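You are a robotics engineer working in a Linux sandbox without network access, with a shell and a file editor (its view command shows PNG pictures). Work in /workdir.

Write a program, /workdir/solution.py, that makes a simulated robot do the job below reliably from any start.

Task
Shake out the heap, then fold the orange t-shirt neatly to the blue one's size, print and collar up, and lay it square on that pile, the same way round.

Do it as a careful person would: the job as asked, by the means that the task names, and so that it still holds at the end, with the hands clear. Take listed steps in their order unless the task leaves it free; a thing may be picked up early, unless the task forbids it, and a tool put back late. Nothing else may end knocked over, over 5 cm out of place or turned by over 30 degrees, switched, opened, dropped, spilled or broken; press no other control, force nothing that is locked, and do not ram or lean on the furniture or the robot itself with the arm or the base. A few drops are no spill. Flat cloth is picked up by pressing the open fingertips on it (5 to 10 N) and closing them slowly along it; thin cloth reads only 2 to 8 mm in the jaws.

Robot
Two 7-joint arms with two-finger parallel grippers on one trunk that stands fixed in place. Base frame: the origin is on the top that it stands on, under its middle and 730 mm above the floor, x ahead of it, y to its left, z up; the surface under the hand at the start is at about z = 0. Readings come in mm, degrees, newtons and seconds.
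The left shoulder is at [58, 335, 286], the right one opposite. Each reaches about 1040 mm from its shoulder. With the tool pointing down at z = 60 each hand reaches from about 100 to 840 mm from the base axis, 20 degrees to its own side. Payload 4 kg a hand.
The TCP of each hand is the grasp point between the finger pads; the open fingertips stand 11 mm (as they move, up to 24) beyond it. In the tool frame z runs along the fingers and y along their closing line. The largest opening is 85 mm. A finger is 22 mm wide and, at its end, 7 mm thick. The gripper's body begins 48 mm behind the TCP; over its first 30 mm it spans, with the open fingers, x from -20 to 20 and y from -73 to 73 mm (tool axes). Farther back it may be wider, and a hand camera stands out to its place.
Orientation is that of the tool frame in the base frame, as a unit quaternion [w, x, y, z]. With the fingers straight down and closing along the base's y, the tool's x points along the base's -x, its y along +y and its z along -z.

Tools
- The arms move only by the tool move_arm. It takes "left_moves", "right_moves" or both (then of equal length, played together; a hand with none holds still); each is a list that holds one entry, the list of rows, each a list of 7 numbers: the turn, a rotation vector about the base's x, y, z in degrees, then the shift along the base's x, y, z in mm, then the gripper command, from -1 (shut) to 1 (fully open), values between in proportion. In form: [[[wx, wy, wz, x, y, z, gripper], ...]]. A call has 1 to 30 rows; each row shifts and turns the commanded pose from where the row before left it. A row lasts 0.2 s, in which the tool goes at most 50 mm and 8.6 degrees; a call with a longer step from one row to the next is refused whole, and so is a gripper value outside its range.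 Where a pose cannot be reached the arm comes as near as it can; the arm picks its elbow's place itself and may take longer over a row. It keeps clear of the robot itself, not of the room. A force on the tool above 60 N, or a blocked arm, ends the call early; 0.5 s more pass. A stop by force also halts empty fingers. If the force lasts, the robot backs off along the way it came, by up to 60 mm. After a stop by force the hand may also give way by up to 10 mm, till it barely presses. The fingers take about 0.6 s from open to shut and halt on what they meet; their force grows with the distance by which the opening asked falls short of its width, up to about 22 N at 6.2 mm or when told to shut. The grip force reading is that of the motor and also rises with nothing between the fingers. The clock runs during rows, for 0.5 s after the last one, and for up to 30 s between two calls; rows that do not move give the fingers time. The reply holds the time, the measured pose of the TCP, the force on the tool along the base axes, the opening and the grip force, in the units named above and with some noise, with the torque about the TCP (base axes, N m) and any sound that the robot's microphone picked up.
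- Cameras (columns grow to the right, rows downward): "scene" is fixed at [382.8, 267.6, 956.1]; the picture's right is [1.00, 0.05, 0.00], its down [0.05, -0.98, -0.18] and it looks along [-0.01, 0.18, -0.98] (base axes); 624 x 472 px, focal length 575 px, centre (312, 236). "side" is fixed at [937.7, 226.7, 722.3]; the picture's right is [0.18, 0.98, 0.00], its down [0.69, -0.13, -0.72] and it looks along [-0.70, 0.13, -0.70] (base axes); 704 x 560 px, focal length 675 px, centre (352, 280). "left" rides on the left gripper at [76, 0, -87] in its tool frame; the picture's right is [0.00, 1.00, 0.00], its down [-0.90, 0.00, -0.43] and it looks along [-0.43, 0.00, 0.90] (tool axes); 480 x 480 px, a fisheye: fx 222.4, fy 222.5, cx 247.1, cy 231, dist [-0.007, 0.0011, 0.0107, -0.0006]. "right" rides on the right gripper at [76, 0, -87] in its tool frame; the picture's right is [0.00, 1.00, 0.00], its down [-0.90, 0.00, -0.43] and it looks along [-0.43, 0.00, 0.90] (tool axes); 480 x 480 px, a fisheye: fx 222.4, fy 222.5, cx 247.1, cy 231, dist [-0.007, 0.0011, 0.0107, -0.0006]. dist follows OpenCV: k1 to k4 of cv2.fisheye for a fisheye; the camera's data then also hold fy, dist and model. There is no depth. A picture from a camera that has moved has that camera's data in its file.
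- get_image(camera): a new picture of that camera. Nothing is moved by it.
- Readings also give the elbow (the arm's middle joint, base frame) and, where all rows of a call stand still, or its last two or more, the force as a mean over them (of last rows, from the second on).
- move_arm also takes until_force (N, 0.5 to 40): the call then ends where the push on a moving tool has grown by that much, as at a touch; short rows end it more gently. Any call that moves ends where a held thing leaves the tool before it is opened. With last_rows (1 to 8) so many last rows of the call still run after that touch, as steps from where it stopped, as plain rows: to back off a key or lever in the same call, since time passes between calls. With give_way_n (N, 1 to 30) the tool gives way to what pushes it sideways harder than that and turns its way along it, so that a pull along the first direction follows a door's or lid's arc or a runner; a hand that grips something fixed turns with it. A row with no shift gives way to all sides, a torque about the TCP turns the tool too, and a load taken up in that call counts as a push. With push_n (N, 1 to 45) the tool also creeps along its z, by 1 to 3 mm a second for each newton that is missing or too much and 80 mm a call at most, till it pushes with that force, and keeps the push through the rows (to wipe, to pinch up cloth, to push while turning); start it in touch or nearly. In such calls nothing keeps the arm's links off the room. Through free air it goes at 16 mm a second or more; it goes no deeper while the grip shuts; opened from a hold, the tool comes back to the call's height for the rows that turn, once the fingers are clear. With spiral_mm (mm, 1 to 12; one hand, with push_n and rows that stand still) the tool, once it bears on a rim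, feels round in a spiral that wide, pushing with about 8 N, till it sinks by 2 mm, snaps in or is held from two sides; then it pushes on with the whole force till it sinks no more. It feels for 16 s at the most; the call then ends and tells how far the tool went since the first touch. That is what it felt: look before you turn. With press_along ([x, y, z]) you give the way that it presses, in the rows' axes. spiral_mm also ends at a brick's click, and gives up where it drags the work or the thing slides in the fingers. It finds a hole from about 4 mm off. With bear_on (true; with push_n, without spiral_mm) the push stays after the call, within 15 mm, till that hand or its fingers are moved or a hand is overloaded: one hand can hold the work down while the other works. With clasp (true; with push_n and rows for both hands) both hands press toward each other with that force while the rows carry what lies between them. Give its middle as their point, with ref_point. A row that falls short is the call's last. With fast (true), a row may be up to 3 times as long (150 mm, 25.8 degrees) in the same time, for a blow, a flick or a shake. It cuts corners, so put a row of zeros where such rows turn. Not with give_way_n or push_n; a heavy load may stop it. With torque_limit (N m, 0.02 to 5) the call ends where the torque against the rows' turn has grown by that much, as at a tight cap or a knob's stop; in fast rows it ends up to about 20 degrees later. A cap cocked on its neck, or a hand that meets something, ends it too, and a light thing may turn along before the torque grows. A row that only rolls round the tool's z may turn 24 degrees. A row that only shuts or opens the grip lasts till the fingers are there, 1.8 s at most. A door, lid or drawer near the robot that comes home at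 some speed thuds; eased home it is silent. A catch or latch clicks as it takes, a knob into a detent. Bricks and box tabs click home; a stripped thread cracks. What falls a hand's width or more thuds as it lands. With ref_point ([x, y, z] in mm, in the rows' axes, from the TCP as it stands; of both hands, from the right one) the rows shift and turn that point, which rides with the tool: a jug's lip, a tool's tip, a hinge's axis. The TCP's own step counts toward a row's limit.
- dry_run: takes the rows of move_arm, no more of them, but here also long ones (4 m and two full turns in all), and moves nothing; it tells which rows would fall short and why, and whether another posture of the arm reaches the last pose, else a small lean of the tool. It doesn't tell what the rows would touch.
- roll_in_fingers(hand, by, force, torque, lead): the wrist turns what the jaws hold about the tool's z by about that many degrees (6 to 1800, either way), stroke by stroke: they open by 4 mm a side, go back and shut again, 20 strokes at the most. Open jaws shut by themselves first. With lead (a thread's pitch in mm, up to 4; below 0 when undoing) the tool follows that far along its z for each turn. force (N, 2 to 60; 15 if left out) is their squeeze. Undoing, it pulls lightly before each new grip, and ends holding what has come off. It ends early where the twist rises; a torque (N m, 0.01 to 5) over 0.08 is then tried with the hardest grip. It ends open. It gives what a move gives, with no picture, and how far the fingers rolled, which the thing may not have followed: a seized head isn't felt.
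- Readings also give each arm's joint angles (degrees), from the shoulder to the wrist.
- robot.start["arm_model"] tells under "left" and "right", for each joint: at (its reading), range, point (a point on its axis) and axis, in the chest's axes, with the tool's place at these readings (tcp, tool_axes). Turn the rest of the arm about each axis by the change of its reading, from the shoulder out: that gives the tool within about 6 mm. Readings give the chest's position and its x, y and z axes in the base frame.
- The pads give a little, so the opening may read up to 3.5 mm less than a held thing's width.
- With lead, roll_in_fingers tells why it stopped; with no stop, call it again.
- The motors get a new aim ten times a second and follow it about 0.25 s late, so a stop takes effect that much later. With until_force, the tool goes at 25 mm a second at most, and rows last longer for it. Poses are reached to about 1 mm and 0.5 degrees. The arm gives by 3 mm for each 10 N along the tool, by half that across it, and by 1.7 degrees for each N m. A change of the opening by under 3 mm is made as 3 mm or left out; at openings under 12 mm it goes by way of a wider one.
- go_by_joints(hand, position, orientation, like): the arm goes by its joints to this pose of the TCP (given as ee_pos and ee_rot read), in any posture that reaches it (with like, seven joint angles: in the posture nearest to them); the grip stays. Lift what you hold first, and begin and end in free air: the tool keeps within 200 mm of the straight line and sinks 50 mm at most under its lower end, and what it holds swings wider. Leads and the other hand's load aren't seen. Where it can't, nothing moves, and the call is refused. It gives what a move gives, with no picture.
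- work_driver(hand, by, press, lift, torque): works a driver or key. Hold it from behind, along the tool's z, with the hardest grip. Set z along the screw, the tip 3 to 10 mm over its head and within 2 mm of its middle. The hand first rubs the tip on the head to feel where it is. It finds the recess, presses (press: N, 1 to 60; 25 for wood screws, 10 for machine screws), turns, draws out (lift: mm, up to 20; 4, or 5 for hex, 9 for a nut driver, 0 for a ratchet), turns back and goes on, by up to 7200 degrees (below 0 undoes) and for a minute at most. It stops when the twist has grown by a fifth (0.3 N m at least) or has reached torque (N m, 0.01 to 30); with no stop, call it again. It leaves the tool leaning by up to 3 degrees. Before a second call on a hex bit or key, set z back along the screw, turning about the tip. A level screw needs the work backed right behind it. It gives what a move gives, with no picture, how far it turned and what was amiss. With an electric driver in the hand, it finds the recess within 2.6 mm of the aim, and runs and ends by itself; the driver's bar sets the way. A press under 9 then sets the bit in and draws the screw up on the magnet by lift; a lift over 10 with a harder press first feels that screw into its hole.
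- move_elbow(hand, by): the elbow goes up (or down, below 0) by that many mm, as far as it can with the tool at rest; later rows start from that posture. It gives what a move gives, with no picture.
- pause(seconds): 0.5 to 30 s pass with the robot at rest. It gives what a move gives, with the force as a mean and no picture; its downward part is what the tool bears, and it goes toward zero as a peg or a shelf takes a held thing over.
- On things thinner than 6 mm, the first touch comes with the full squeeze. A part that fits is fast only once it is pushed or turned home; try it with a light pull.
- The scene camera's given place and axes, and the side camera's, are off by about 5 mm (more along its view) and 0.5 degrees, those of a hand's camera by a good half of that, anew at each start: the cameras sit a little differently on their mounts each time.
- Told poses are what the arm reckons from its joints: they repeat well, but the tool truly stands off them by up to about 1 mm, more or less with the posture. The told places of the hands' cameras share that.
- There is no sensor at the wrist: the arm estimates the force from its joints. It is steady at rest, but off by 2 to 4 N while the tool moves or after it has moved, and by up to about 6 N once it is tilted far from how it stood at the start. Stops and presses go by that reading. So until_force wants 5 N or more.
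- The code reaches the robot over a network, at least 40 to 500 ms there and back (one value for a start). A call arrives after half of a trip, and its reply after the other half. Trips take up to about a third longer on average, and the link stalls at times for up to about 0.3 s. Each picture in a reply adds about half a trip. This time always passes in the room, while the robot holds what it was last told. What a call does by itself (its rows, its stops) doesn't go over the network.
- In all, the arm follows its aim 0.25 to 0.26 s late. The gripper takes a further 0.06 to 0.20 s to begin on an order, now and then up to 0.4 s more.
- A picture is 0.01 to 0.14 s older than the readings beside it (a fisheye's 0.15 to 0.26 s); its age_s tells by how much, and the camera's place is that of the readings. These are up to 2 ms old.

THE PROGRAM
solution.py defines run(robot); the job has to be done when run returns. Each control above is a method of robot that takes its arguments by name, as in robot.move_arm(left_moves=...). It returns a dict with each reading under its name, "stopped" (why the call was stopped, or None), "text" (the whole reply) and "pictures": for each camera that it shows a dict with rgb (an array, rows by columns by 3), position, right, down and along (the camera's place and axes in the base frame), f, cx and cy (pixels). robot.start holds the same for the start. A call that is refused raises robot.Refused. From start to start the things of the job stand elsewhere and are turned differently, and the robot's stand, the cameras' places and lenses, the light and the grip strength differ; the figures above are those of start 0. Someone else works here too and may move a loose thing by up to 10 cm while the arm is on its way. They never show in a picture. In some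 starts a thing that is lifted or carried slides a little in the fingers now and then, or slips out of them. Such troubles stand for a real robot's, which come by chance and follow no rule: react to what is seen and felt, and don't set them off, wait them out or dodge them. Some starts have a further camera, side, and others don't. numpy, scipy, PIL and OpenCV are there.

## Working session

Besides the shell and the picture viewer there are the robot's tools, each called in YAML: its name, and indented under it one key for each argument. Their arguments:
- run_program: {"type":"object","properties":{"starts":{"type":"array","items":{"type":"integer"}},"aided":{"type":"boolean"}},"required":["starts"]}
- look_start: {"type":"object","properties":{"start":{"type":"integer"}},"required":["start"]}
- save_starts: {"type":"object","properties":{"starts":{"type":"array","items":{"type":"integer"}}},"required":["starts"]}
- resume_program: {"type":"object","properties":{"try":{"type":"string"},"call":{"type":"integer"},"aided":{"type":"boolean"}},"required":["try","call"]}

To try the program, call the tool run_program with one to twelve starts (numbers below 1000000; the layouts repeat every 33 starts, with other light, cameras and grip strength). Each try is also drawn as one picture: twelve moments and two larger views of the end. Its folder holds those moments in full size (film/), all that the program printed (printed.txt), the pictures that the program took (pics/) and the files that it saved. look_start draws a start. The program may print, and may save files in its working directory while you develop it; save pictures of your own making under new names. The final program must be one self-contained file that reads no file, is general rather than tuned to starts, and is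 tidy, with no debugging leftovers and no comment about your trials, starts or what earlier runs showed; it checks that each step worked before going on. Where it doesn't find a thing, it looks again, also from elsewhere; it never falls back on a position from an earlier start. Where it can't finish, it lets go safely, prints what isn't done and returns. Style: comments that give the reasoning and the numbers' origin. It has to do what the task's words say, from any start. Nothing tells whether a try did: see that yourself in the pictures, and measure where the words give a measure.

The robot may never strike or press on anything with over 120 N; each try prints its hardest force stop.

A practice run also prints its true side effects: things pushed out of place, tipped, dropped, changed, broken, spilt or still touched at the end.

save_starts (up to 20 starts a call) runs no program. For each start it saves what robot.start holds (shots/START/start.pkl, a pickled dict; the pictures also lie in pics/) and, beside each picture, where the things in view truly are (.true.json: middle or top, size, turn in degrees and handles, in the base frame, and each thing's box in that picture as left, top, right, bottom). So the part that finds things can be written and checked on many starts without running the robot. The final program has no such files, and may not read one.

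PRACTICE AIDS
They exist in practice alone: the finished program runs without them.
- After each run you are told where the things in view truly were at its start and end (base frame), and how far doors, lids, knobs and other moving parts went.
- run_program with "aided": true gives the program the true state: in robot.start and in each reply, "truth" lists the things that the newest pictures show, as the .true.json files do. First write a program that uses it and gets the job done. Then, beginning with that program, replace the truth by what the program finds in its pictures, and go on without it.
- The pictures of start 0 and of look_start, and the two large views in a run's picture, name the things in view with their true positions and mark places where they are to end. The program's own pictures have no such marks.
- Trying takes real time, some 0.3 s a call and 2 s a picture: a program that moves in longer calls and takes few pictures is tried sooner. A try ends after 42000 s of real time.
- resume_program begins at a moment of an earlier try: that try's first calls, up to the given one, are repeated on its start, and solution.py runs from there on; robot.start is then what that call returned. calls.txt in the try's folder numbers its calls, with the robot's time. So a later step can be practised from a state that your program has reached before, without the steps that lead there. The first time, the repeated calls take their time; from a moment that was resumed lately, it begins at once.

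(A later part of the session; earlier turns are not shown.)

View /workdir/dev/ov0.png

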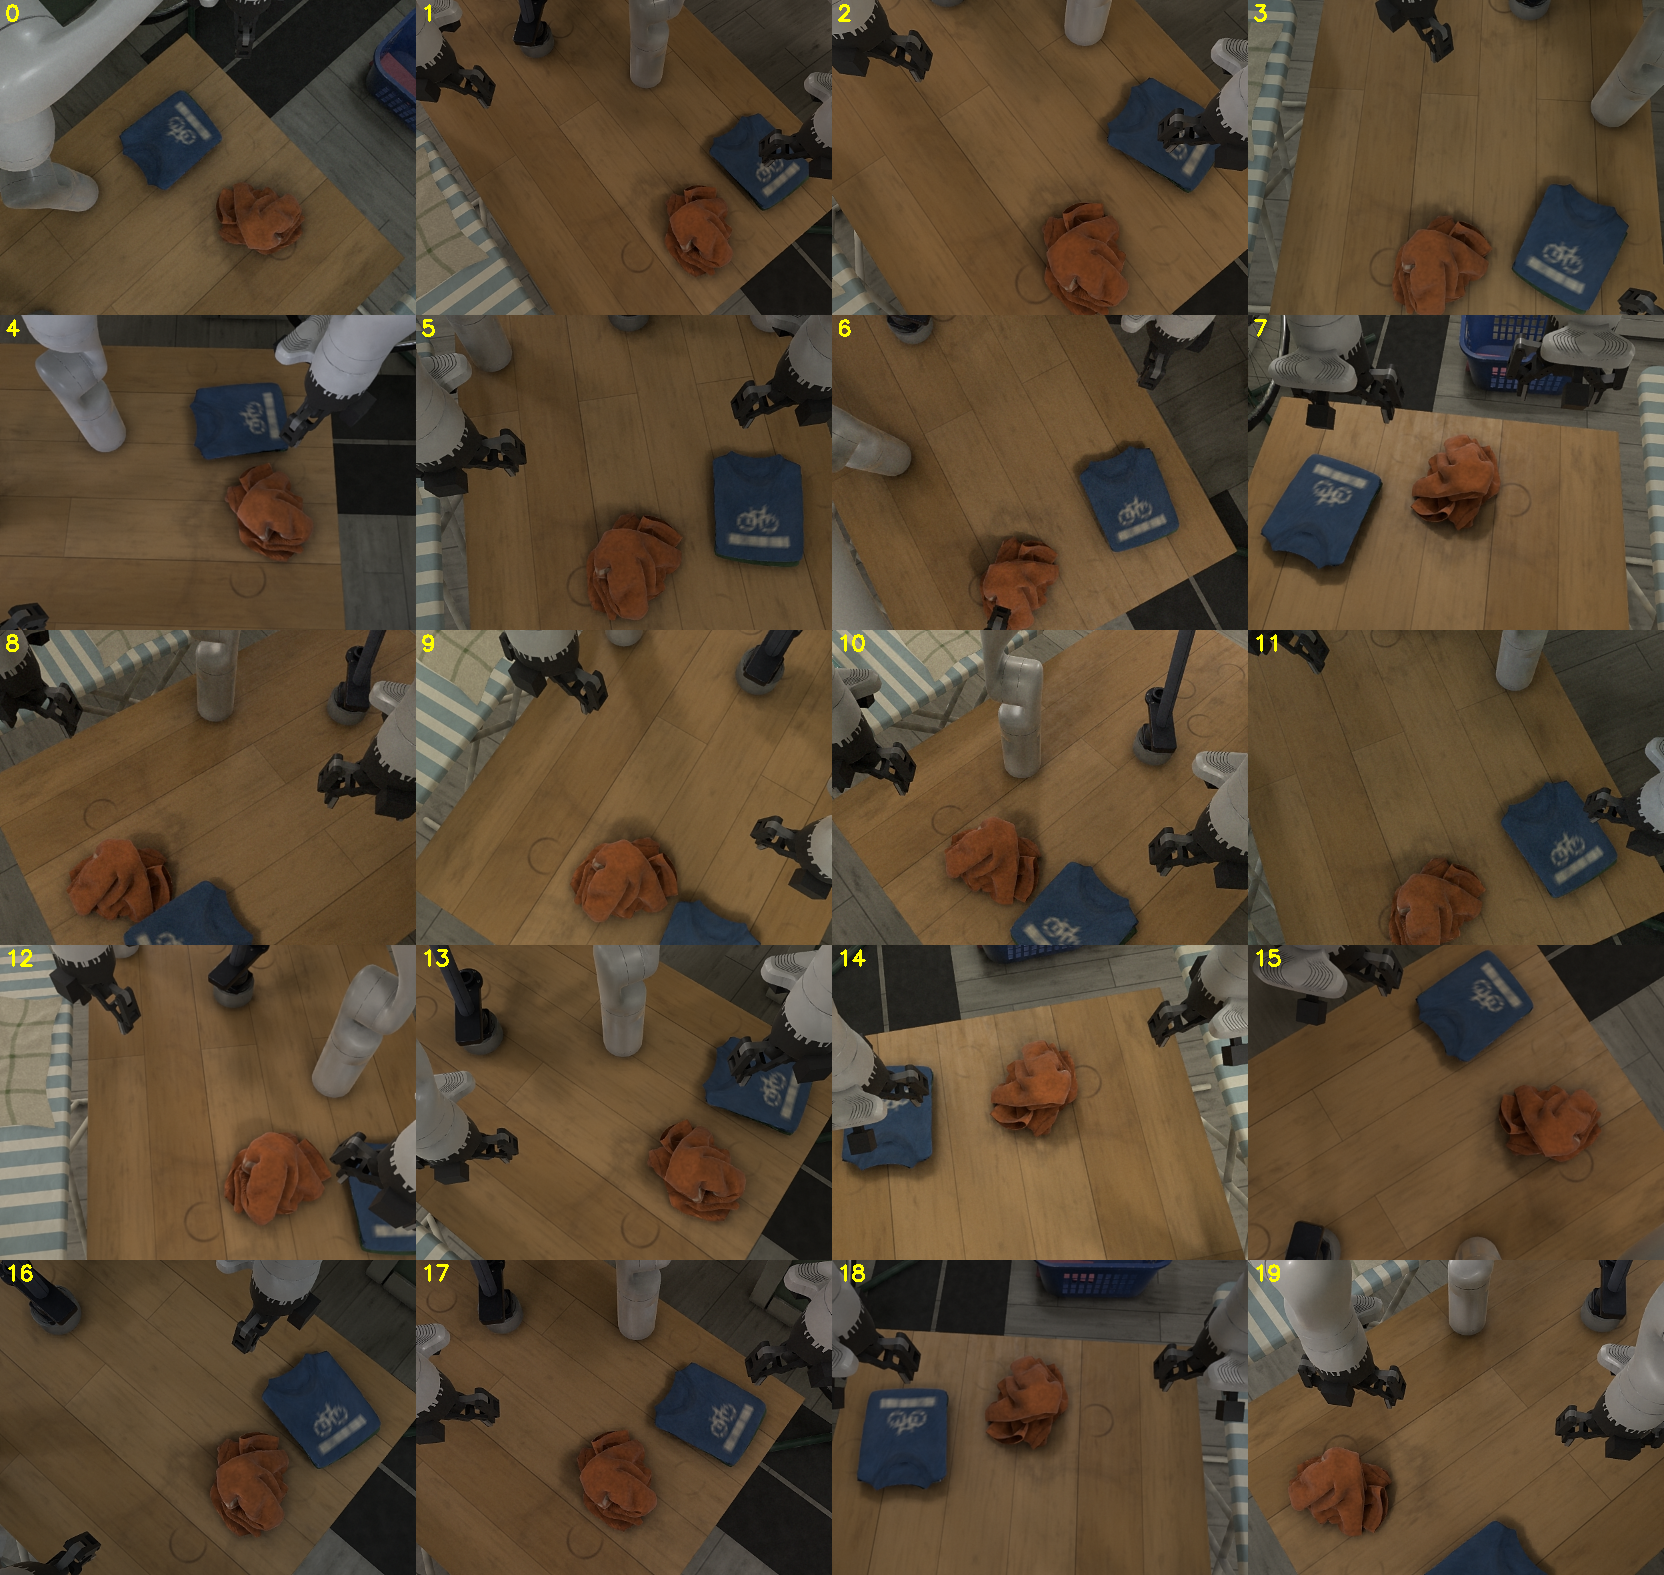

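View /workdir/dev/ov1.png

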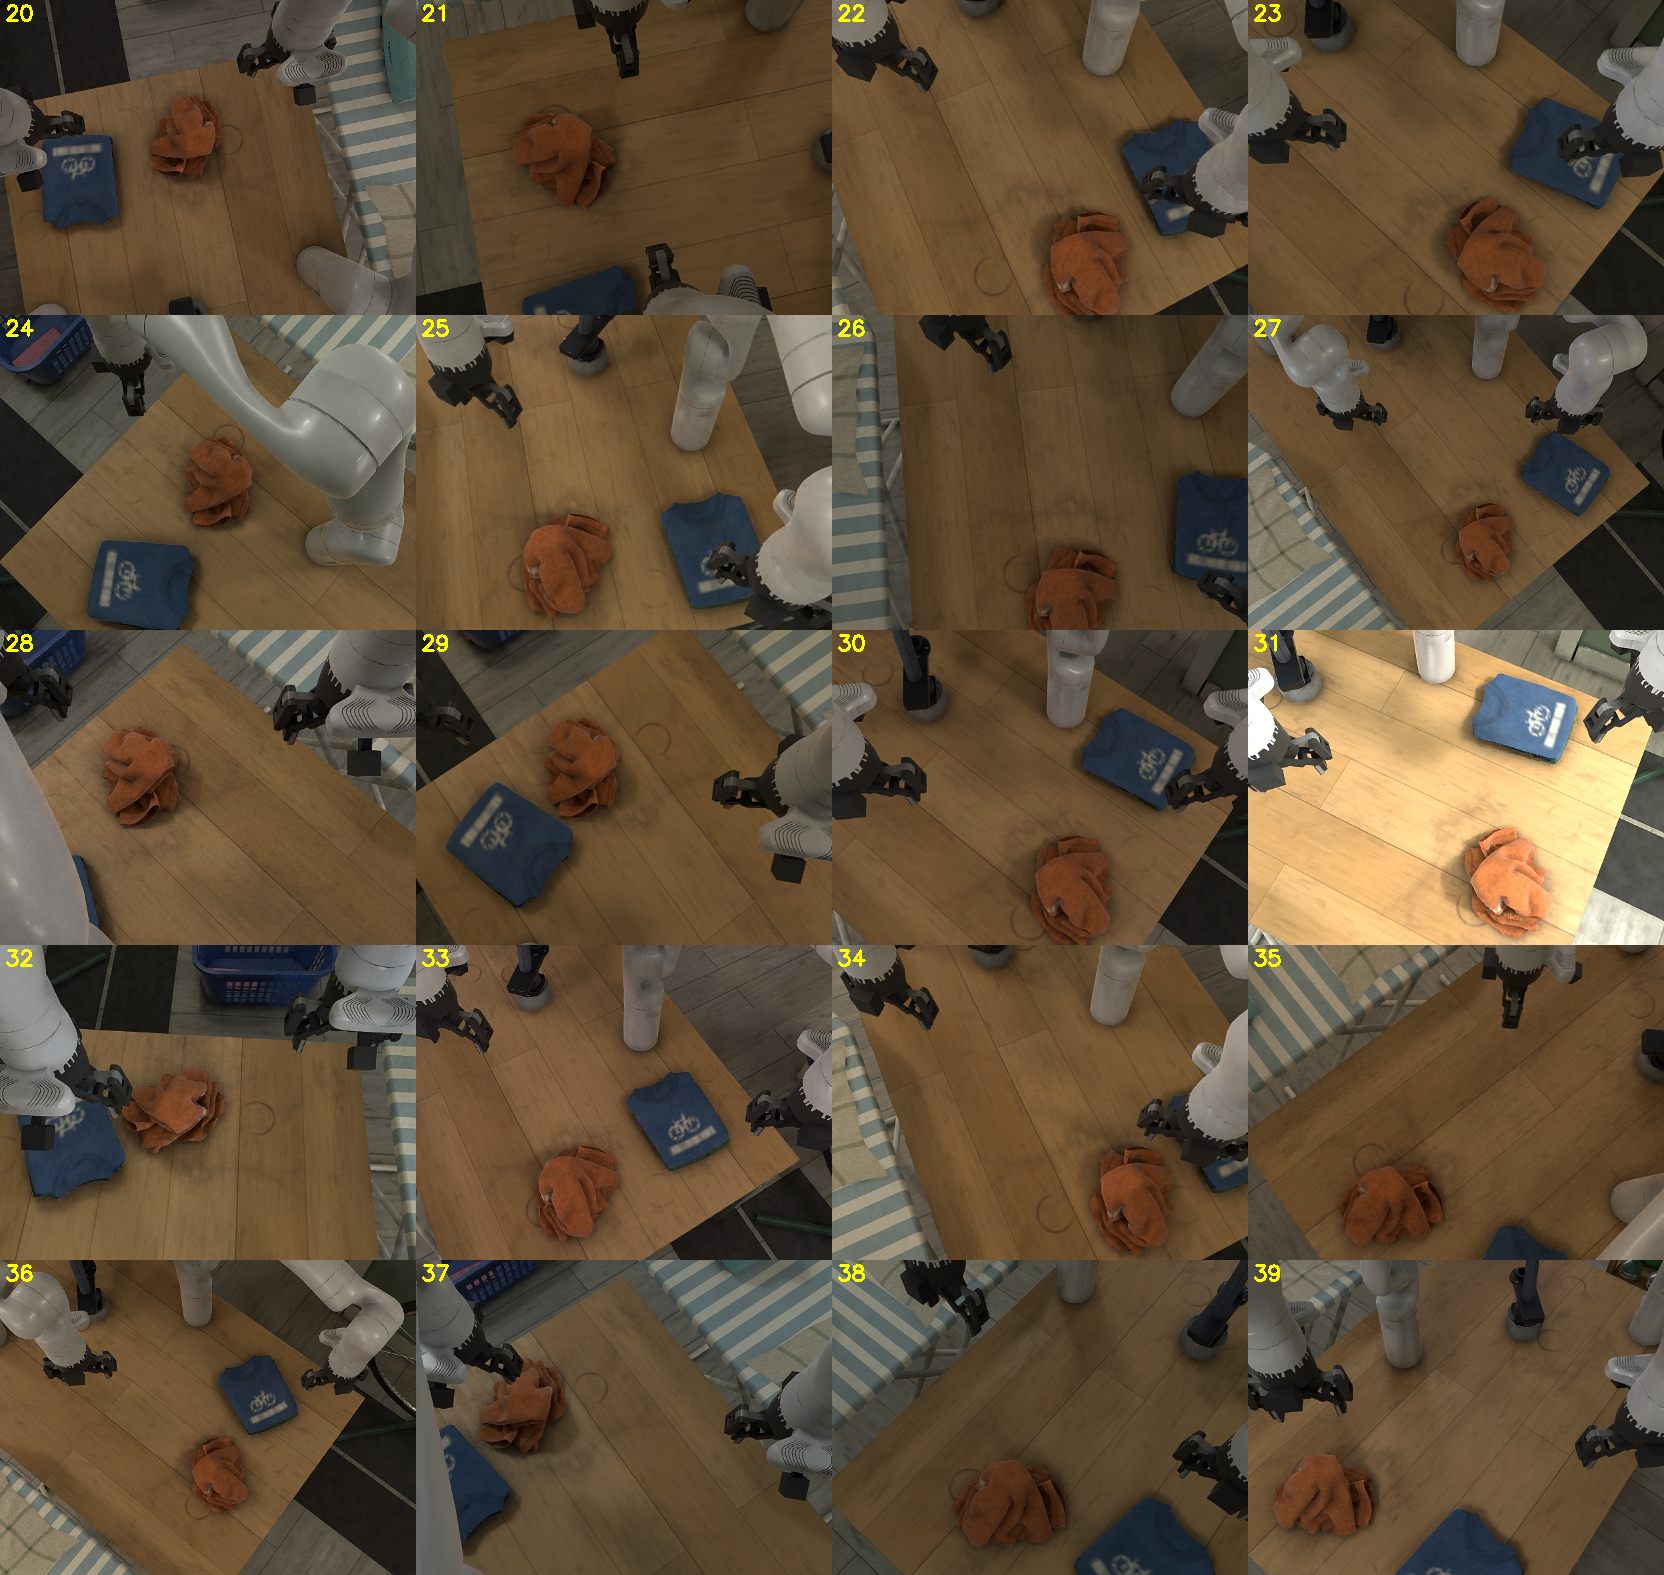

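```bash
cd /workdir; cat > dev/geo.py <<'E'
import pickle,json,numpy as np,cv2
def project(p,P):
    d=np.asarray(P,float)-np.asarray(p['position'])
    x=d@np.asarray(p['right']);y=d@np.asarray(p['down']);z=d@np.asarray(p['along'])
    if p.get('model')=='fisheye':
        r=np.hypot(x,y)+1e-9;th=np.arctan2(r,z);k=p['dist']
        td=th*(1+k[0]*th**2+k[1]*th**4+k[2]*th**6+k[3]*th**8)
        return np.stack([p['cx']+p['f']*td*x/r,p['cy']+p['fy']*td*y/r],-1),th<1.1
    zz=np.maximum(z,1e-6)
    return np.stack([p['cx']+p['f']*x/zz,p['cy']+p['f']*y/zz],-1),z>0
def ortho(p,x0=-200,x1=1000,y0=-900,y1=900,mm=3,z=0):
    # up = +x, left = +y
    X,Y=np.meshgrid(np.arange(x1,x0,-mm),np.arange(y1,y0,-mm),indexing='ij')
    uv,ok=project(p,np.stack([X,Y,X*0+z],-1)); uv=uv.astype(np.float32)
    im=cv2.remap(p['rgb'],uv[...,0],uv[...,1],cv2.INTER_LINEAR); im[~ok]=0
    return im
def loadpic(path):
    p=json.load(open(path[:-4]+'.json')); p['rgb']=cv2.imread(path)[...,::-1].copy()
    for k in('position','right','down','along'):p[k]=np.array(p[k])
    return p
E
cat > dev/o1.py <<'E'
from geo import *
rows=[]
for s in [0,12,7,5,6]:
    d=pickle.load(open(f'../shots/{s}/start.pkl','rb'))
    r=[]
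    for c in ['scene','side','left','right']:
        im=ortho(d['pictures'][c],mm=4)[...,::-1].copy()
        for x in range(-200,1000,200):
            for y in range(-800,900,200):
                cv2.circle(im,((900-y)//4,(1000-x)//4),3 if x==0==y else 1,(0,255,255),-1)
        r.append(im)
    rows.append(np.hstack(r))
cv2.imwrite('o1.png',np.vstack(rows))
E
cd dev; python3 o1.py
```

```text
(no output)
```

View /workdir/dev/o1.png

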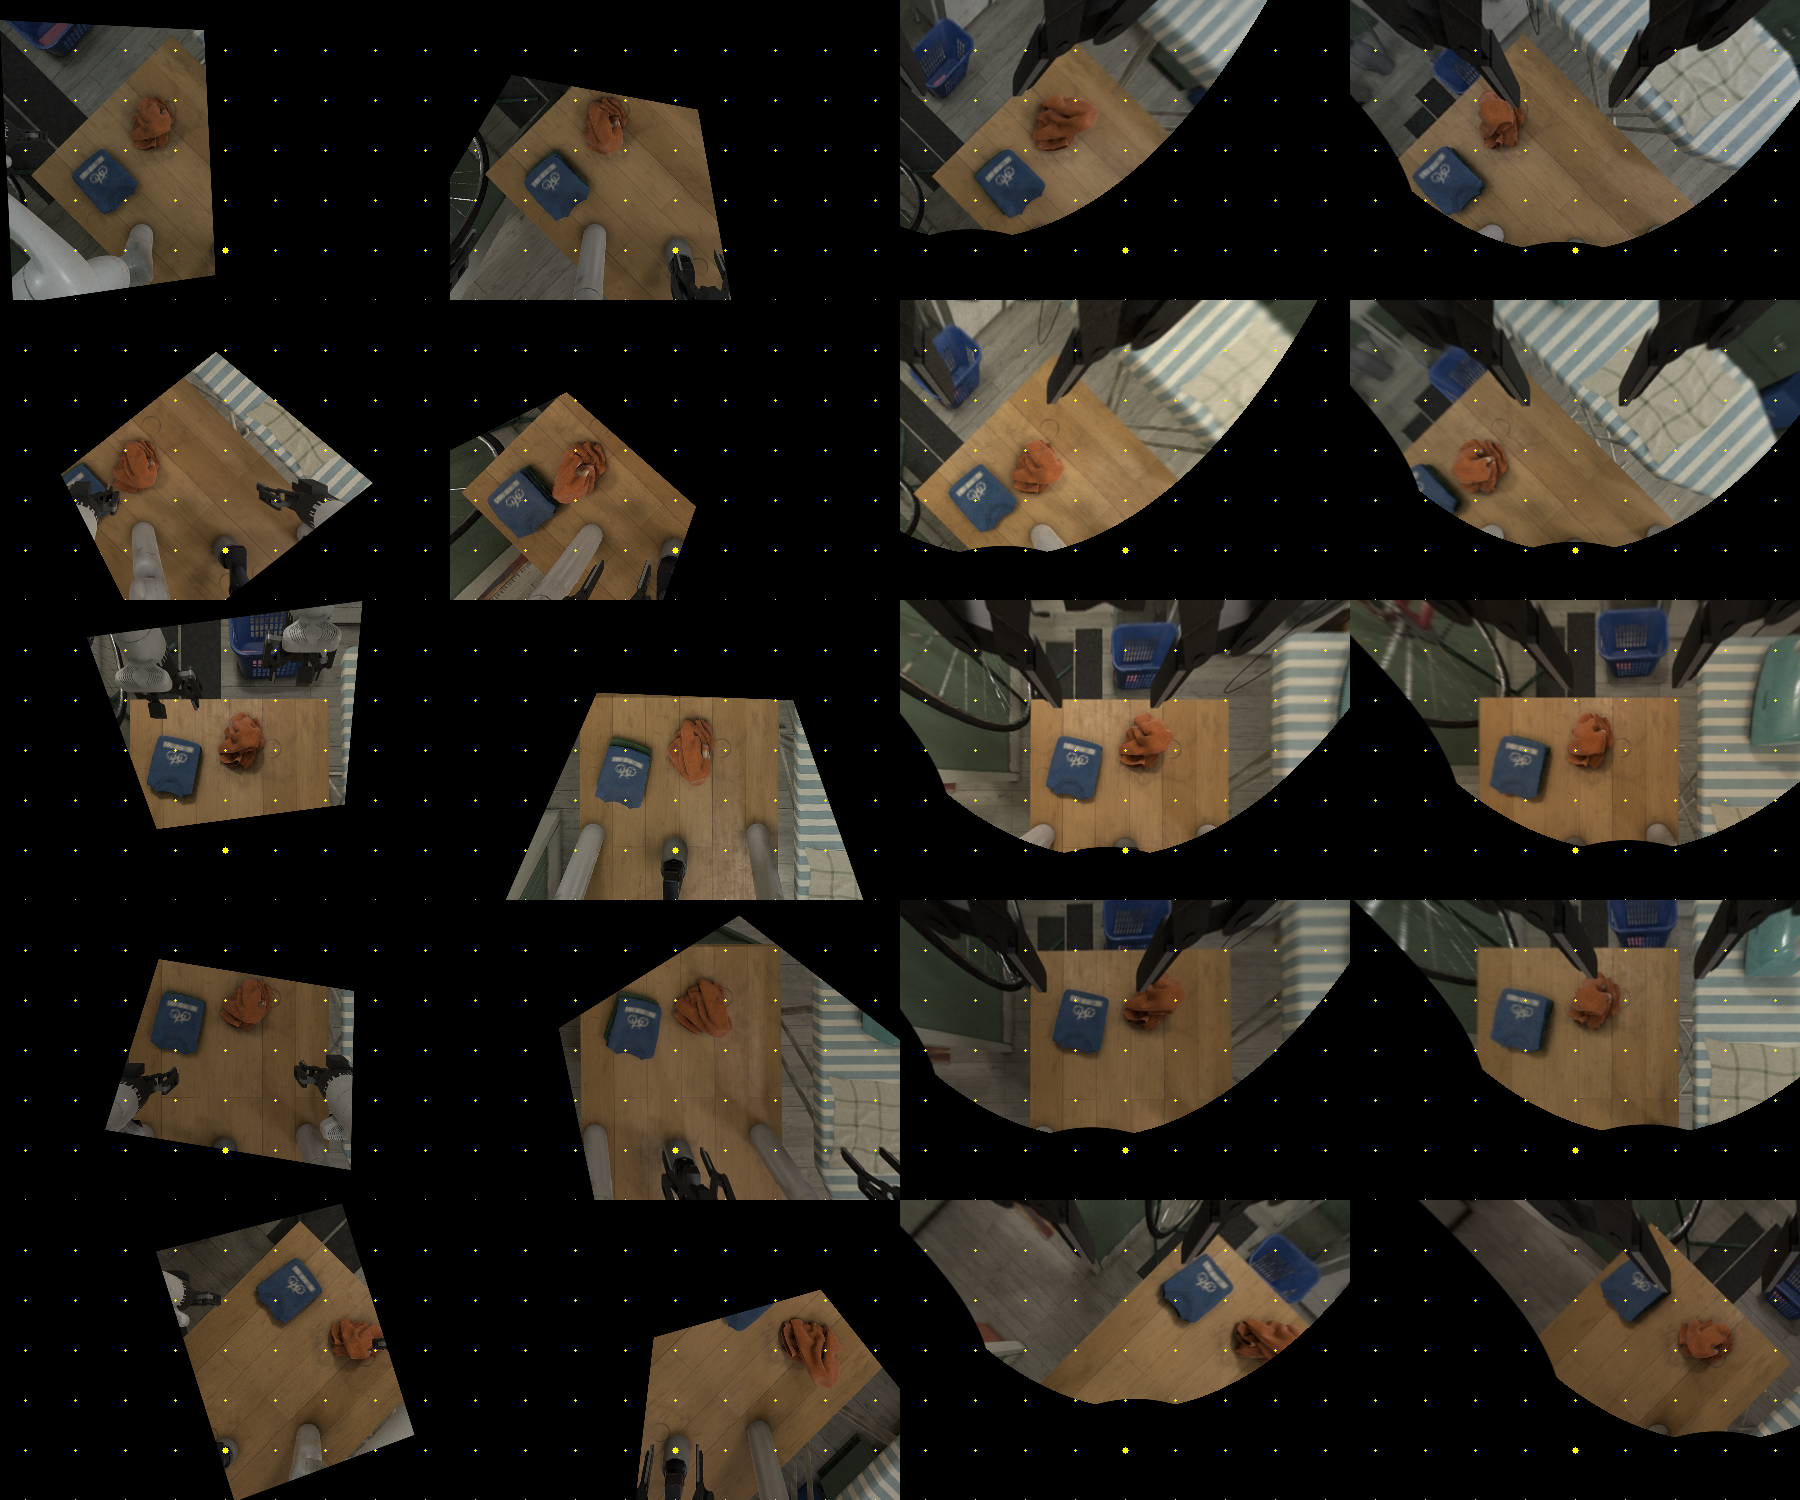

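```bash
cd /workdir; cat > dev/base0.py <<'E'
import time
import numpy as np, cv2
from scipy.spatial.transform import Rotation as Rot
HANDS=("left","right")
def unit(v):
    v=np.asarray(v,float); return v/np.linalg.norm(v)
def frame(z,x):
    z=unit(z); x=np.asarray(x,float); x=unit(x-z*(x@z))
    return Rot.from_matrix(np.column_stack([x,np.cross(z,x),z]))
def down(yaw,tilt=0):
    return Rot.from_euler('z',yaw,degrees=True)*Rot.from_euler('y',180-tilt,degrees=True)
class Arms:
    def __init__(s,robot):
        s.r=robot; s.read(robot.start); s.t0=time.time()
        s.grip={h:(-1.0 if s.last[h+'_opening']<15 else min(1,s.last[h+'_opening']/42.5-1)) for h in HANDS}
    def read(s,r):
        s.last=r
        s.p={h:np.array(r[h+'_ee_pos'],float) for h in HANDS}
        s.R={h:Rot.from_quat(r[h+'_ee_rot'],scalar_first=True) for h in HANDS}
    def log(s,tag=''):
        r=s.last
        print(tag,'t',r['time'],'real %.0f'%(time.time()-s.t0),r['stopped'],*[(h[0],r[h+'_ee_pos'],r[h+'_ft_force'],r[h+'_opening'],r[h+'_gripper_force']) for h in HANDS],flush=True)
        for t in r.get('truth',[]) or []:
            if 'orange' in t['name']: print('    ',{k:v for k,v in t.items() if k not in('name','box','corners')})
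    def rows(s,rows,**kw):
        r=s.r.move_arm(**{h+'_moves':[[[float(x) for x in q] for q in v]] for h,v in rows.items()},**kw)
        for h,v in rows.items(): s.grip[h]=v[-1][6]
        s.read(r); s.log(); return r
    def go(s,step=45,**t):
        kw={k:t.pop(k) for k in list(t) if k not in HANDS}
        d={};n=1
        for h,(p,R,g) in t.items():
            dp=np.zeros(3) if p is None else np.asarray(p,float)-s.p[h]
            w=np.zeros(3) if R is None else (R*s.R[h].inv()).as_rotvec(degrees=True)
            d[h]=(w,dp,s.grip[h] if g is None else g); n=max(n,int(np.ceil(np.linalg.norm(dp)/step)),int(np.ceil(np.linalg.norm(w)/8.4)))
        k=0
        while k<n:
            m=min(30,n-k);k+=m
            r=s.rows({h:[[*(w/n),*(dp/n),g]]*m for h,(w,dp,g) in d.items()},**kw)
            if r['stopped']:break
        return r
E
cat dev/base0.py > solution.py; cat >> solution.py <<'E'
def run(robot):
    import os
    print(os.getcwd())
    a=Arms(robot); a.log()
    c=[t for t in robot.start['truth'] if 'orange' in t['name']][0]['centre']
    r=a.go(right=([c[0],c[1],160],down(0),1),left=([350,350,350],None,1))
    print(r['text'], list(r['pictures']), list(r))
    r=a.go(right=([c[0],c[1],45],None,1),step=25)
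    r=a.go(right=(None,None,-1))
    print(r['text'])
    r=a.go(right=([c[0],c[1],300],None,-1))
    r=a.go(right=([480,-100,720],down(30,80),-1))
    print(r['text'])
    for c in ('scene','side','left','right'):
        t=time.time(); r=robot.get_image(camera=c); print(time.time()-t, list(r))
E
```

```text
(no output)
```

run_program:
  starts: [5]
  aided: true

```text
start 5: the program ran to its end; ended at 16 s after 9 calls; force stops 0; side effects: wt tee is still touched; picture: runs/003_start5/film.png
truly, at the start (base frame, mm): orange t-shirt middle [585.0, -95.0, 32.0], its own corners (two of the hem, then the upper outer ends) [[647.0, -89.0, 1.0], [592.0, -90.0, 2.0], [550.0, 6.0, 1.0], [639.0, -165.0, 1.0]], the middle of its top edge [494.0, -83.0, 4.0], 19% lying open; folded blue t-shirt middle [508.0, 177.0, 31.0], turned 76.0 degrees; folded green t-shirt middle [512.0, 187.0, 10.0], turned 74.0 degrees; linen napkin middle [268.0, -602.0, 131.0], its own corners [[435.0, -441.0, 132.0], [131.0, -437.0, 134.0], [114.0, -744.0, 131.0], [419.0, -748.0, 131.0]], 100% lying open; iron middle [730.0, -600.0, 206.0], turned -180.0 degrees
truly, at the end (base frame, mm): orange t-shirt middle [513.0, -83.0, 696.0], its own corners (two of the hem, then the upper outer ends) [[538.0, -18.0, 686.0], [521.0, -66.0, 720.0], [500.0, -24.0, 622.0], [592.0, -87.0, 594.0]], the middle of its top edge [496.0, -84.0, 607.0], 10% lying open; folded blue t-shirt middle [508.0, 177.0, 31.0], turned 76.0 degrees; folded green t-shirt middle [512.0, 187.0, 10.0], turned 74.0 degrees
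 0.001]
left_ft_force: [0.4, -1.6, -0.2]
left_mean force: [0.41, -1.62, -0.13]
left_wrist_torque: [0.23, 0.1, 0.07]
left_opening: 85.1
left_gripper_force: 0.0
left_joint angles: [-95.3, 9.0, -99.9, 99.8, 9.0, 82.0, 173.9]
left_elbow: [41.9, 387.9, 702.0]
right_ee_pos: [584.8, -95.7, 45.3]
right_ee_rot: [0.001, 0.0, 1.0, -0.001]
right_ft_force: [-1.2, -0.6, 1.7]
right_mean force: [-2.06, -1.1, 1.87]
right_wrist_torque: [0.09, -0.25, -0.22]
right_opening: 12.9
right_gripper_force: 33.8
right_joint angles: [-1.5, 64.7, -56.1, 75.7, 54.4, 67.5, 120.9]
right_elbow: [438.2, -348.0, 471.0]
right joints allow a turn about the tool's z of: [360.0, -60.0]
chest position: [0.1, -0.0, 285.8]
chest axes: [[1.0, 0.0, 0.0], [0.0, 1.0, 0.0], [0.0, 0.0, 1.0]]
 t 11.6 real 211 None ('l', [350.1, 349.3, 349.6], [0.5, -1.7, -0.2], 85.1, 0.2) ('r', [585.2, -94.9, 298.2], [-0.7, -0.6, -0.9], 12.9, 33.3)
     {'centre': [585.0, -97.0, 252.0], 'top_z': 338.0, 'own_corners': [[642.0, -57.0, 179.0], [595.0, -87.0, 248.0], [529.0, -33.0, 207.0], [627.0, -134.0, 97.0]], 'lies_open': 0.13, 'neck': [496.0, -75.0, 233.0]}
 t 14.6 real 291 None ('l', [350.0, 349.2, 349.7], [0.5, -1.2, 0.1], 85.1, 0.0) ('r', [479.3, -100.2, 720.4], [-1.7, -0.1, -1.9], 12.3, 31.7)
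     {'centre': [512.0, -83.0, 696.0], 'top_z': 774.0, 'own_corners': [[539.0, -16.0, 689.0], [520.0, -66.0, 721.0], [502.0, -24.0, 622.0], [587.0, -88.0, 594.0]], 'lies_open': 0.1, 'neck': [495.0, -85.0, 607.0]}
time: 14.6
left_ee_pos: [350.0, 349.2, 349.7]
left_ee_rot: [-0.001, -0.001, 1.0, 0.001]
left_ft_force: [0.5, -1.2, 0.1]
left_wrist_torque: [0.16, 0.12, 0.07]
left_opening: 85.1
left_gripper_force: 0.0
left_joint angles: [-95.2, 9.0, -99.8, 99.7, 9.0, 82.0, 173.9]
left_elbow: [41.9, 387.9, 702.0]
right_ee_pos: [479.3, -100.2, 720.4]
right_ee_rot: [0.62, -0.199, 0.74, 0.168]
right_ft_force: [-1.7, -0.1, -1.9]
right_wrist_torque: [0.24, -0.28, -0.4]
right_opening: 12.3
right_gripper_force: 31.7
right_joint angles: [-75.3, 27.6, -142.3, 90.6, 67.5, 45.2, 133.3]
right_elbow: [92.0, -519.0, 661.2]
right joints allow a turn about the tool's z of: [360.0, -40.0]
chest position: [0.1, -0.0, 285.8]
chest axes: [[1.0, 0.0, 0.0], [0.0, 1.0, 0.0], [0.0, 0.0, 1.0]]
7.762528657913208 ['stopped', 'text', 'taken', 'truth', 'pictures']
14.859705924987793 ['stopped', 'text', 'taken', 'truth', 'pictures']
14.934929370880127 ['stopped', 'text', 'taken', 'truth', 'pictures']
15.45967149734497 ['stopped', 'text', 'taken', 'truth', 'pictures']
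```

```bash
cd /workdir; ls runs runs/003_start5 runs/003_start5/*/; cat runs/003_start5/calls.txt | cut -c1-200; head -40 runs/003_start5/printed.txt
```

```text
runs:
003_start5

runs/003_start5:
calls.txt
film
film.png
pics
printed.txt
solution.py

runs/003_start5/film/:
00_0s.png
01_0s.png
02_5s.png
03_5s.png
04_5s.png
05_12s.png
06_12s.png
07_15s.png
08_15s.png
09_15s.png
10_16s.png
11_16s.png

runs/003_start5/pics/:
000_left.json
000_left.png
000_right.json
000_right.png
000_scene.json
000_scene.png
000_side.json
000_side.png
008_scene.json
008_scene.png
009_side.json
009_side.png
010_left.json
010_left.png
011_right.json
011_right.png
1 3.6 s move_arm
2 5.4 s move_arm
3 8.8 s move_arm
4 11.6 s move_arm
5 14.6 s move_arm
6 14.9 s get_image
7 15.3 s get_image
8 15.7 s get_image
9 16.1 s get_image
/workdir/runs/003_start5
 t 0.0 real 0 None ('l', [439.2, 135.1, 317.6], [0.0, 0.0, 0.0], 85.1, 0.1) ('r', [463.7, -283.4, 335.8], [0.0, 0.0, 0.0], 85.1, 0.1)
     {'centre': [585.0, -95.0, 32.0], 'top_z': 112.0, 'own_corners': [[647.0, -89.0, 1.0], [592.0, -90.0, 2.0], [550.0, 6.0, 1.0], [639.0, -165.0, 1.0]], 'lies_open': 0.19, 'neck': [494.0, -83.0, 4.0]}
 t 3.6 real 14 None ('l', [349.9, 349.5, 349.8], [-0.4, -1.3, -0.9], 85.1, 0.1) ('r', [584.6, -94.7, 160.4], [-2.3, -0.4, 0.4], 85.1, 0.1)
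     {'centre': [585.0, -95.0, 32.0], 'top_z': 112.0, 'own_corners': [[647.0, -89.0, 1.0], [592.0, -90.0, 2.0], [550.0, 6.0, 1.0], [639.0, -165.0, 1.0]], 'lies_open': 0.19, 'neck': [494.0, -83.0, 4.0]}
time: 3.6
left_ee_pos: [349.9, 349.5, 349.8]
left_ee_rot: [0.0, -0.001, 1.0, 0.0]
left_ft_force: [-0.4, -1.3, -0.9]
left_wrist_torque: [0.19, 0.0, 0.09]
left_opening: 85.1
left_gripper_force: 0.1
left_joint angles: [-95.6, 9.2, -100.3, 99.8, 9.1, 81.9, 173.9]
left_elbow: [41.1, 388.7, 702.0]
right_ee_pos: [584.6, -94.7, 160.4]
right_ee_rot: [-0.001, -0.001, 1.0, -0.001]
right_ft_force: [-2.3, -0.4, 0.4]
right_wrist_torque: [0.24, -0.58, -0.14]
right_opening: 85.1
right_gripper_force: 0.1
right_joint angles: [-1.7, 56.7, -61.0, 68.9, 47.9, 79.7, 125.7]
right_elbow: [408.2, -348.8, 522.0]
left joints allow a turn about the tool's z of: [60.0, -360.0]
right joints allow a turn about the tool's z of: [360.0, -60.0]
chest position: [0.1, -0.0, 285.8]
chest axes: [[1.0, 0.0, 0.0], [0.0, 1.0, 0.0], [0.0, 0.0, 1.0]] [] ['stopped', 'text', 'time', 'left_ee_pos', 'left_ee_rot', 'left_ft_force', 'left_wrist_torque', 'left_opening', 'left_gripper_force', 'left_joint angles', 'left_elbow', 'right_ee_pos', 'right_ee_rot', 'right_ft_force', 'right_wrist_torque', 'right_opening', 'right_gripper_force', 'right_joint angles', 'right_elbow', "left joints allow a turn about the tool's z of", "right joints allow a turn about the tool's z of", 'chest position', 'chest axes', 'truth', 'pictures']
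 t 5.4 real 51 None ('l', [350.1, 349.3, 349.7], [0.4, -1.6, -0.1], 85.1, 0.1) ('r', [585.2, -95.5, 44.5], [-2.0, -1.0, 1.2], 85.1, 0.2)
     {'centre': [586.0, -96.0, 26.0], 'top_z': 84.0, 'own_corners': [[647.0, -89.0, 1.0], [593.0, -88.0, 2.0], [549.0, 6.0, 1.0], [639.0, -165.0, 1.0]], 'lies_open': 0.2, 'neck': [494.0, -84.0, 4.0]}
 t 8.8 real 140 None ('l', [350.1, 349.3, 349.7], [0.4, -1.6, -0.2], 85.1, 0.0) ('r', [584.8, -95.7, 45.3], [-1.2, -0.6, 1.7], 12.9, 33.8)
     {'centre': [586.0, -100.0, 24.0], 'top_z': 85.0, 'own_corners': [[650.0, -89.0, 1.0], [595.0, -84.0, 2.0], [556.0, -6.0, 2.0], [639.0, -166.0, 1.0]], 'lies_open': 0.18, 'neck': [488.0, -90.0, 5.0]}
time: 8.8
left_ee_pos: [350.1, 349.3, 349.7]
left_ee_rot: [-0.001, -0.001, 1.0, 0.001]
left_ft_force: [0.4, -1.6, -0.2]
left_mean force: [0.41, -1.62, -0.13]
left_wrist_torque: [0.23, 0.1, 0.07]
left_opening: 85.1
left_gripper_force: 0.0
left_joint angles: [-95.3, 9.0, -99.9, 99.8, 9.0, 82.0, 173.9]
left_elbow: [41.9, 387.9, 702.0]
```

View /workdir/runs/003_start5/film.png

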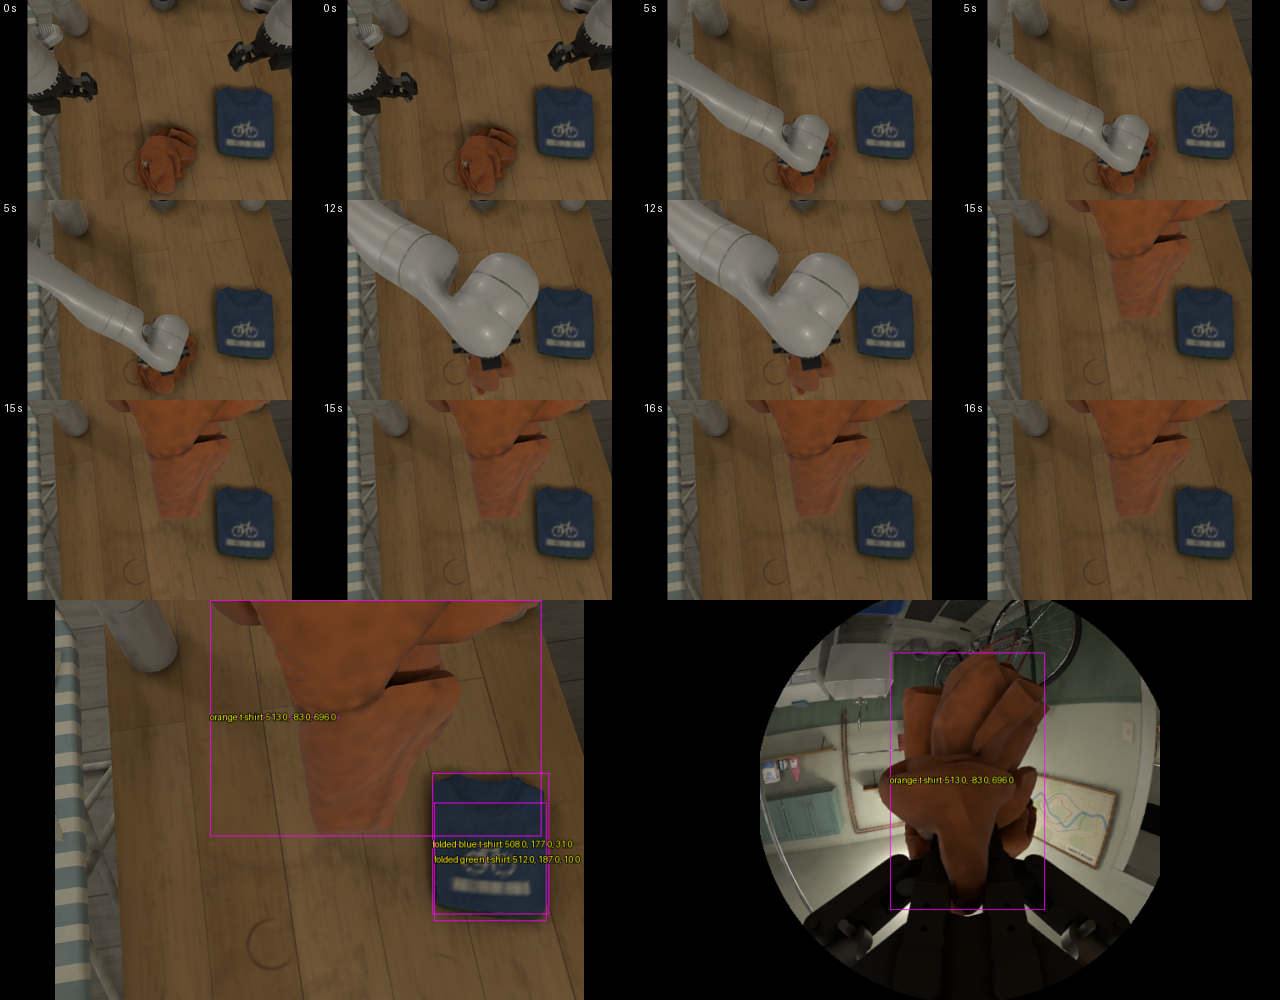

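```bash
cd /workdir; cat > dev/mont.py <<'E'
import sys,cv2,numpy as np,os
def mont(files,out,cols=3,h=480):
    ims=[]
    for f in files:
        im=cv2.imread(f) if isinstance(f,str) else f
        im=cv2.resize(im,(int(im.shape[1]*h/im.shape[0]),h),interpolation=cv2.INTER_AREA if h<im.shape[0] else cv2.INTER_CUBIC)
        if isinstance(f,str):
            g=min(2.5,200/np.percentile(im,98)); im=np.clip(im*max(g,1),0,255).astype(np.uint8)
            cv2.putText(im,os.path.basename(f)[:-4],(5,18),0,0.55,(0,255,255),1)
        ims.append(im)
    rows=[np.hstack(ims[i:i+cols]) for i in range(0,len(ims),cols)]
    W=max(r.shape[1] for r in rows)
    cv2.imwrite(out,np.vstack([np.pad(r,((0,0),(0,W-r.shape[1]),(0,0))) for r in rows]))
if __name__=='__main__':
    mont(sys.argv[3:],'/workdir/dev/m.png',int(sys.argv[1]),int(sys.argv[2]))
E
python3 dev/mont.py 2 560 runs/003_start5/pics/009_side.png runs/003_start5/pics/000_side.png; python3 -c "import mujoco; print(mujoco.__version__)"; lscpu | head -20; uptime
```

```text
3.10.0
 13:33:41 up 41 min,  0 users,  load average: 0.00, 0.02, 0.00bash: lscpu: command not found
```

View /workdir/dev/m.png

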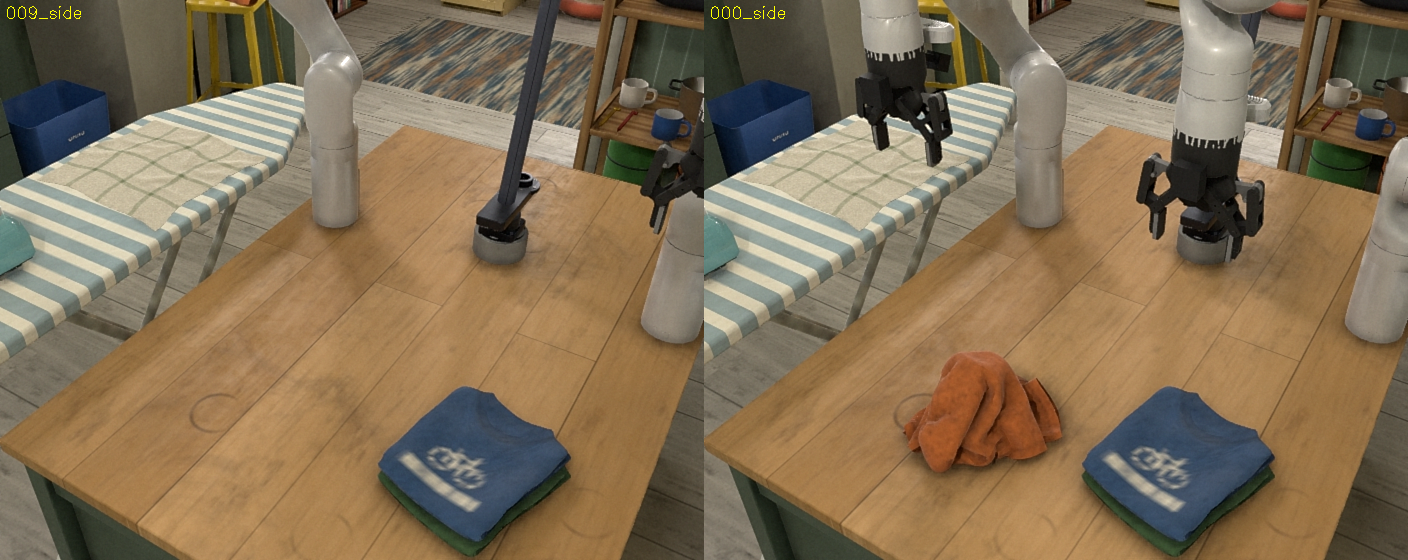

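```bash
cd /workdir/dev; cat > o2.py <<'E'
from geo import *
from mont import mont
ims=[]
for s,c in [(5,'scene'),(14,'scene'),(31,'scene'),(9,'scene'),(7,'side'),(0,'side'),(12,'side'),(6,'side')]:
    d=pickle.load(open(f'../shots/{s}/start.pkl','rb'));p=d['pictures'][c]
    t=[x for x in json.load(open(f'../shots/{s}/pics/000_{c}.true.json'))['things'] if 'orange' in x['name']][0]
    cc=project(p,t['centre'])[0];k=2.2
    M=np.array([[k,0,220-k*cc[0]],[0,k,220-k*cc[1]]])
    im=cv2.warpAffine(p['rgb'][...,::-1],M,(440,440),flags=cv2.INTER_CUBIC)
    im=np.clip(im*(230/np.percentile(im,99)),0,255).astype(np.uint8)
    for n,P in zip(['H1','H2','S1','S2','N'],t['own_corners']+[t['neck']]):
        q=(M@[*project(p,P)[0],1]).astype(int); cv2.circle(im,tuple(q),3,(255,255,0),-1); cv2.putText(im,n,tuple(q+4),0,0.5,(255,255,0),1)
    ims.append(im)
mont(ims,'m.png',4,440)
for s in range(33):
    t=[x for x in json.load(open(f'../shots/{s}/pics/000_scene.true.json'))['things'] if 'orange' in x['name']][0]
    P=np.array(t['own_corners']+[t['neck']])[:,:2]-t['centre'][:2]
    print(s,np.linalg.norm(P,axis=1).round(),np.degrees(np.arctan2(P[4,1],P[4,0])).round(),end=' | ')
E
python3 o2.py
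```

```text
0 [ 61.   9. 108.  89.  92.] -154.0 | 1 [ 62.   9. 108.  89.  92.] -135.0 | 2 [ 61.   9. 108.  88.  92.] -129.0 | 3 [ 63.   9. 108.  88.  91.] -141.0 | 4 [ 62.   9. 108.  88.  92.] -163.0 | 5 [ 62.   9. 107.  88.  92.] 172.0 | 6 [ 63.   9. 108.  89.  91.] 115.0 | 7 [ 62.   9. 107.  89.  92.] -169.0 | 8 [ 62.   9. 108.  88.  92.] 134.0 | 9 [ 62.   9. 107.  89.  91.] 170.0 | 10 [ 62.   9. 108.  89.  91.] 105.0 | 11 [ 62.   9. 108.  88.  91.] -167.0 | 12 [ 62.   9. 108.  89.  91.] -167.0 | 13 [ 62.   9. 108.  88.  92.] -119.0 | 14 [ 62.   9. 107.  88.  92.] 173.0 | 15 [ 62.  10. 108.  89.  91.] 135.0 | 16 [ 62.  10. 107.  89.  91.] 161.0 | 17 [ 62.   9. 108.  88.  92.] -135.0 | 18 [ 61.   9. 108.  89.  92.] -166.0 | 19 [ 62.   9. 107.  89.  91.] 113.0 | 20 [ 62.   9. 107.  89.  92.] 178.0 | 21 [ 62.   9. 108.  88.  91.] 164.0 | 22 [ 62.  10. 108.  89.  91.] -135.0 | 23 [ 62.   9. 107.  89.  91.] -119.0 | 24 [ 62.   9. 108.  89.  91.] 120.0 | 25 [ 61.   9. 108.  88.  92.] -137.0 | 26 [ 62.  10. 108.  88.  92.] -138.0 | 27 [ 62.   9. 108.  89.  91.] -142.0 | 28 [ 62.   9. 108.  89.  91.] -135.0 | 29 [ 61.   9. 107.  88.  92.] -131.0 | 30 [ 62.   9. 108.  88.  92.] -153.0 | 31 [ 62.   9. 107.  89.  92.] -146.0 | 32 [ 62.   9. 108.  89.  91.] 150.0 | 
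```

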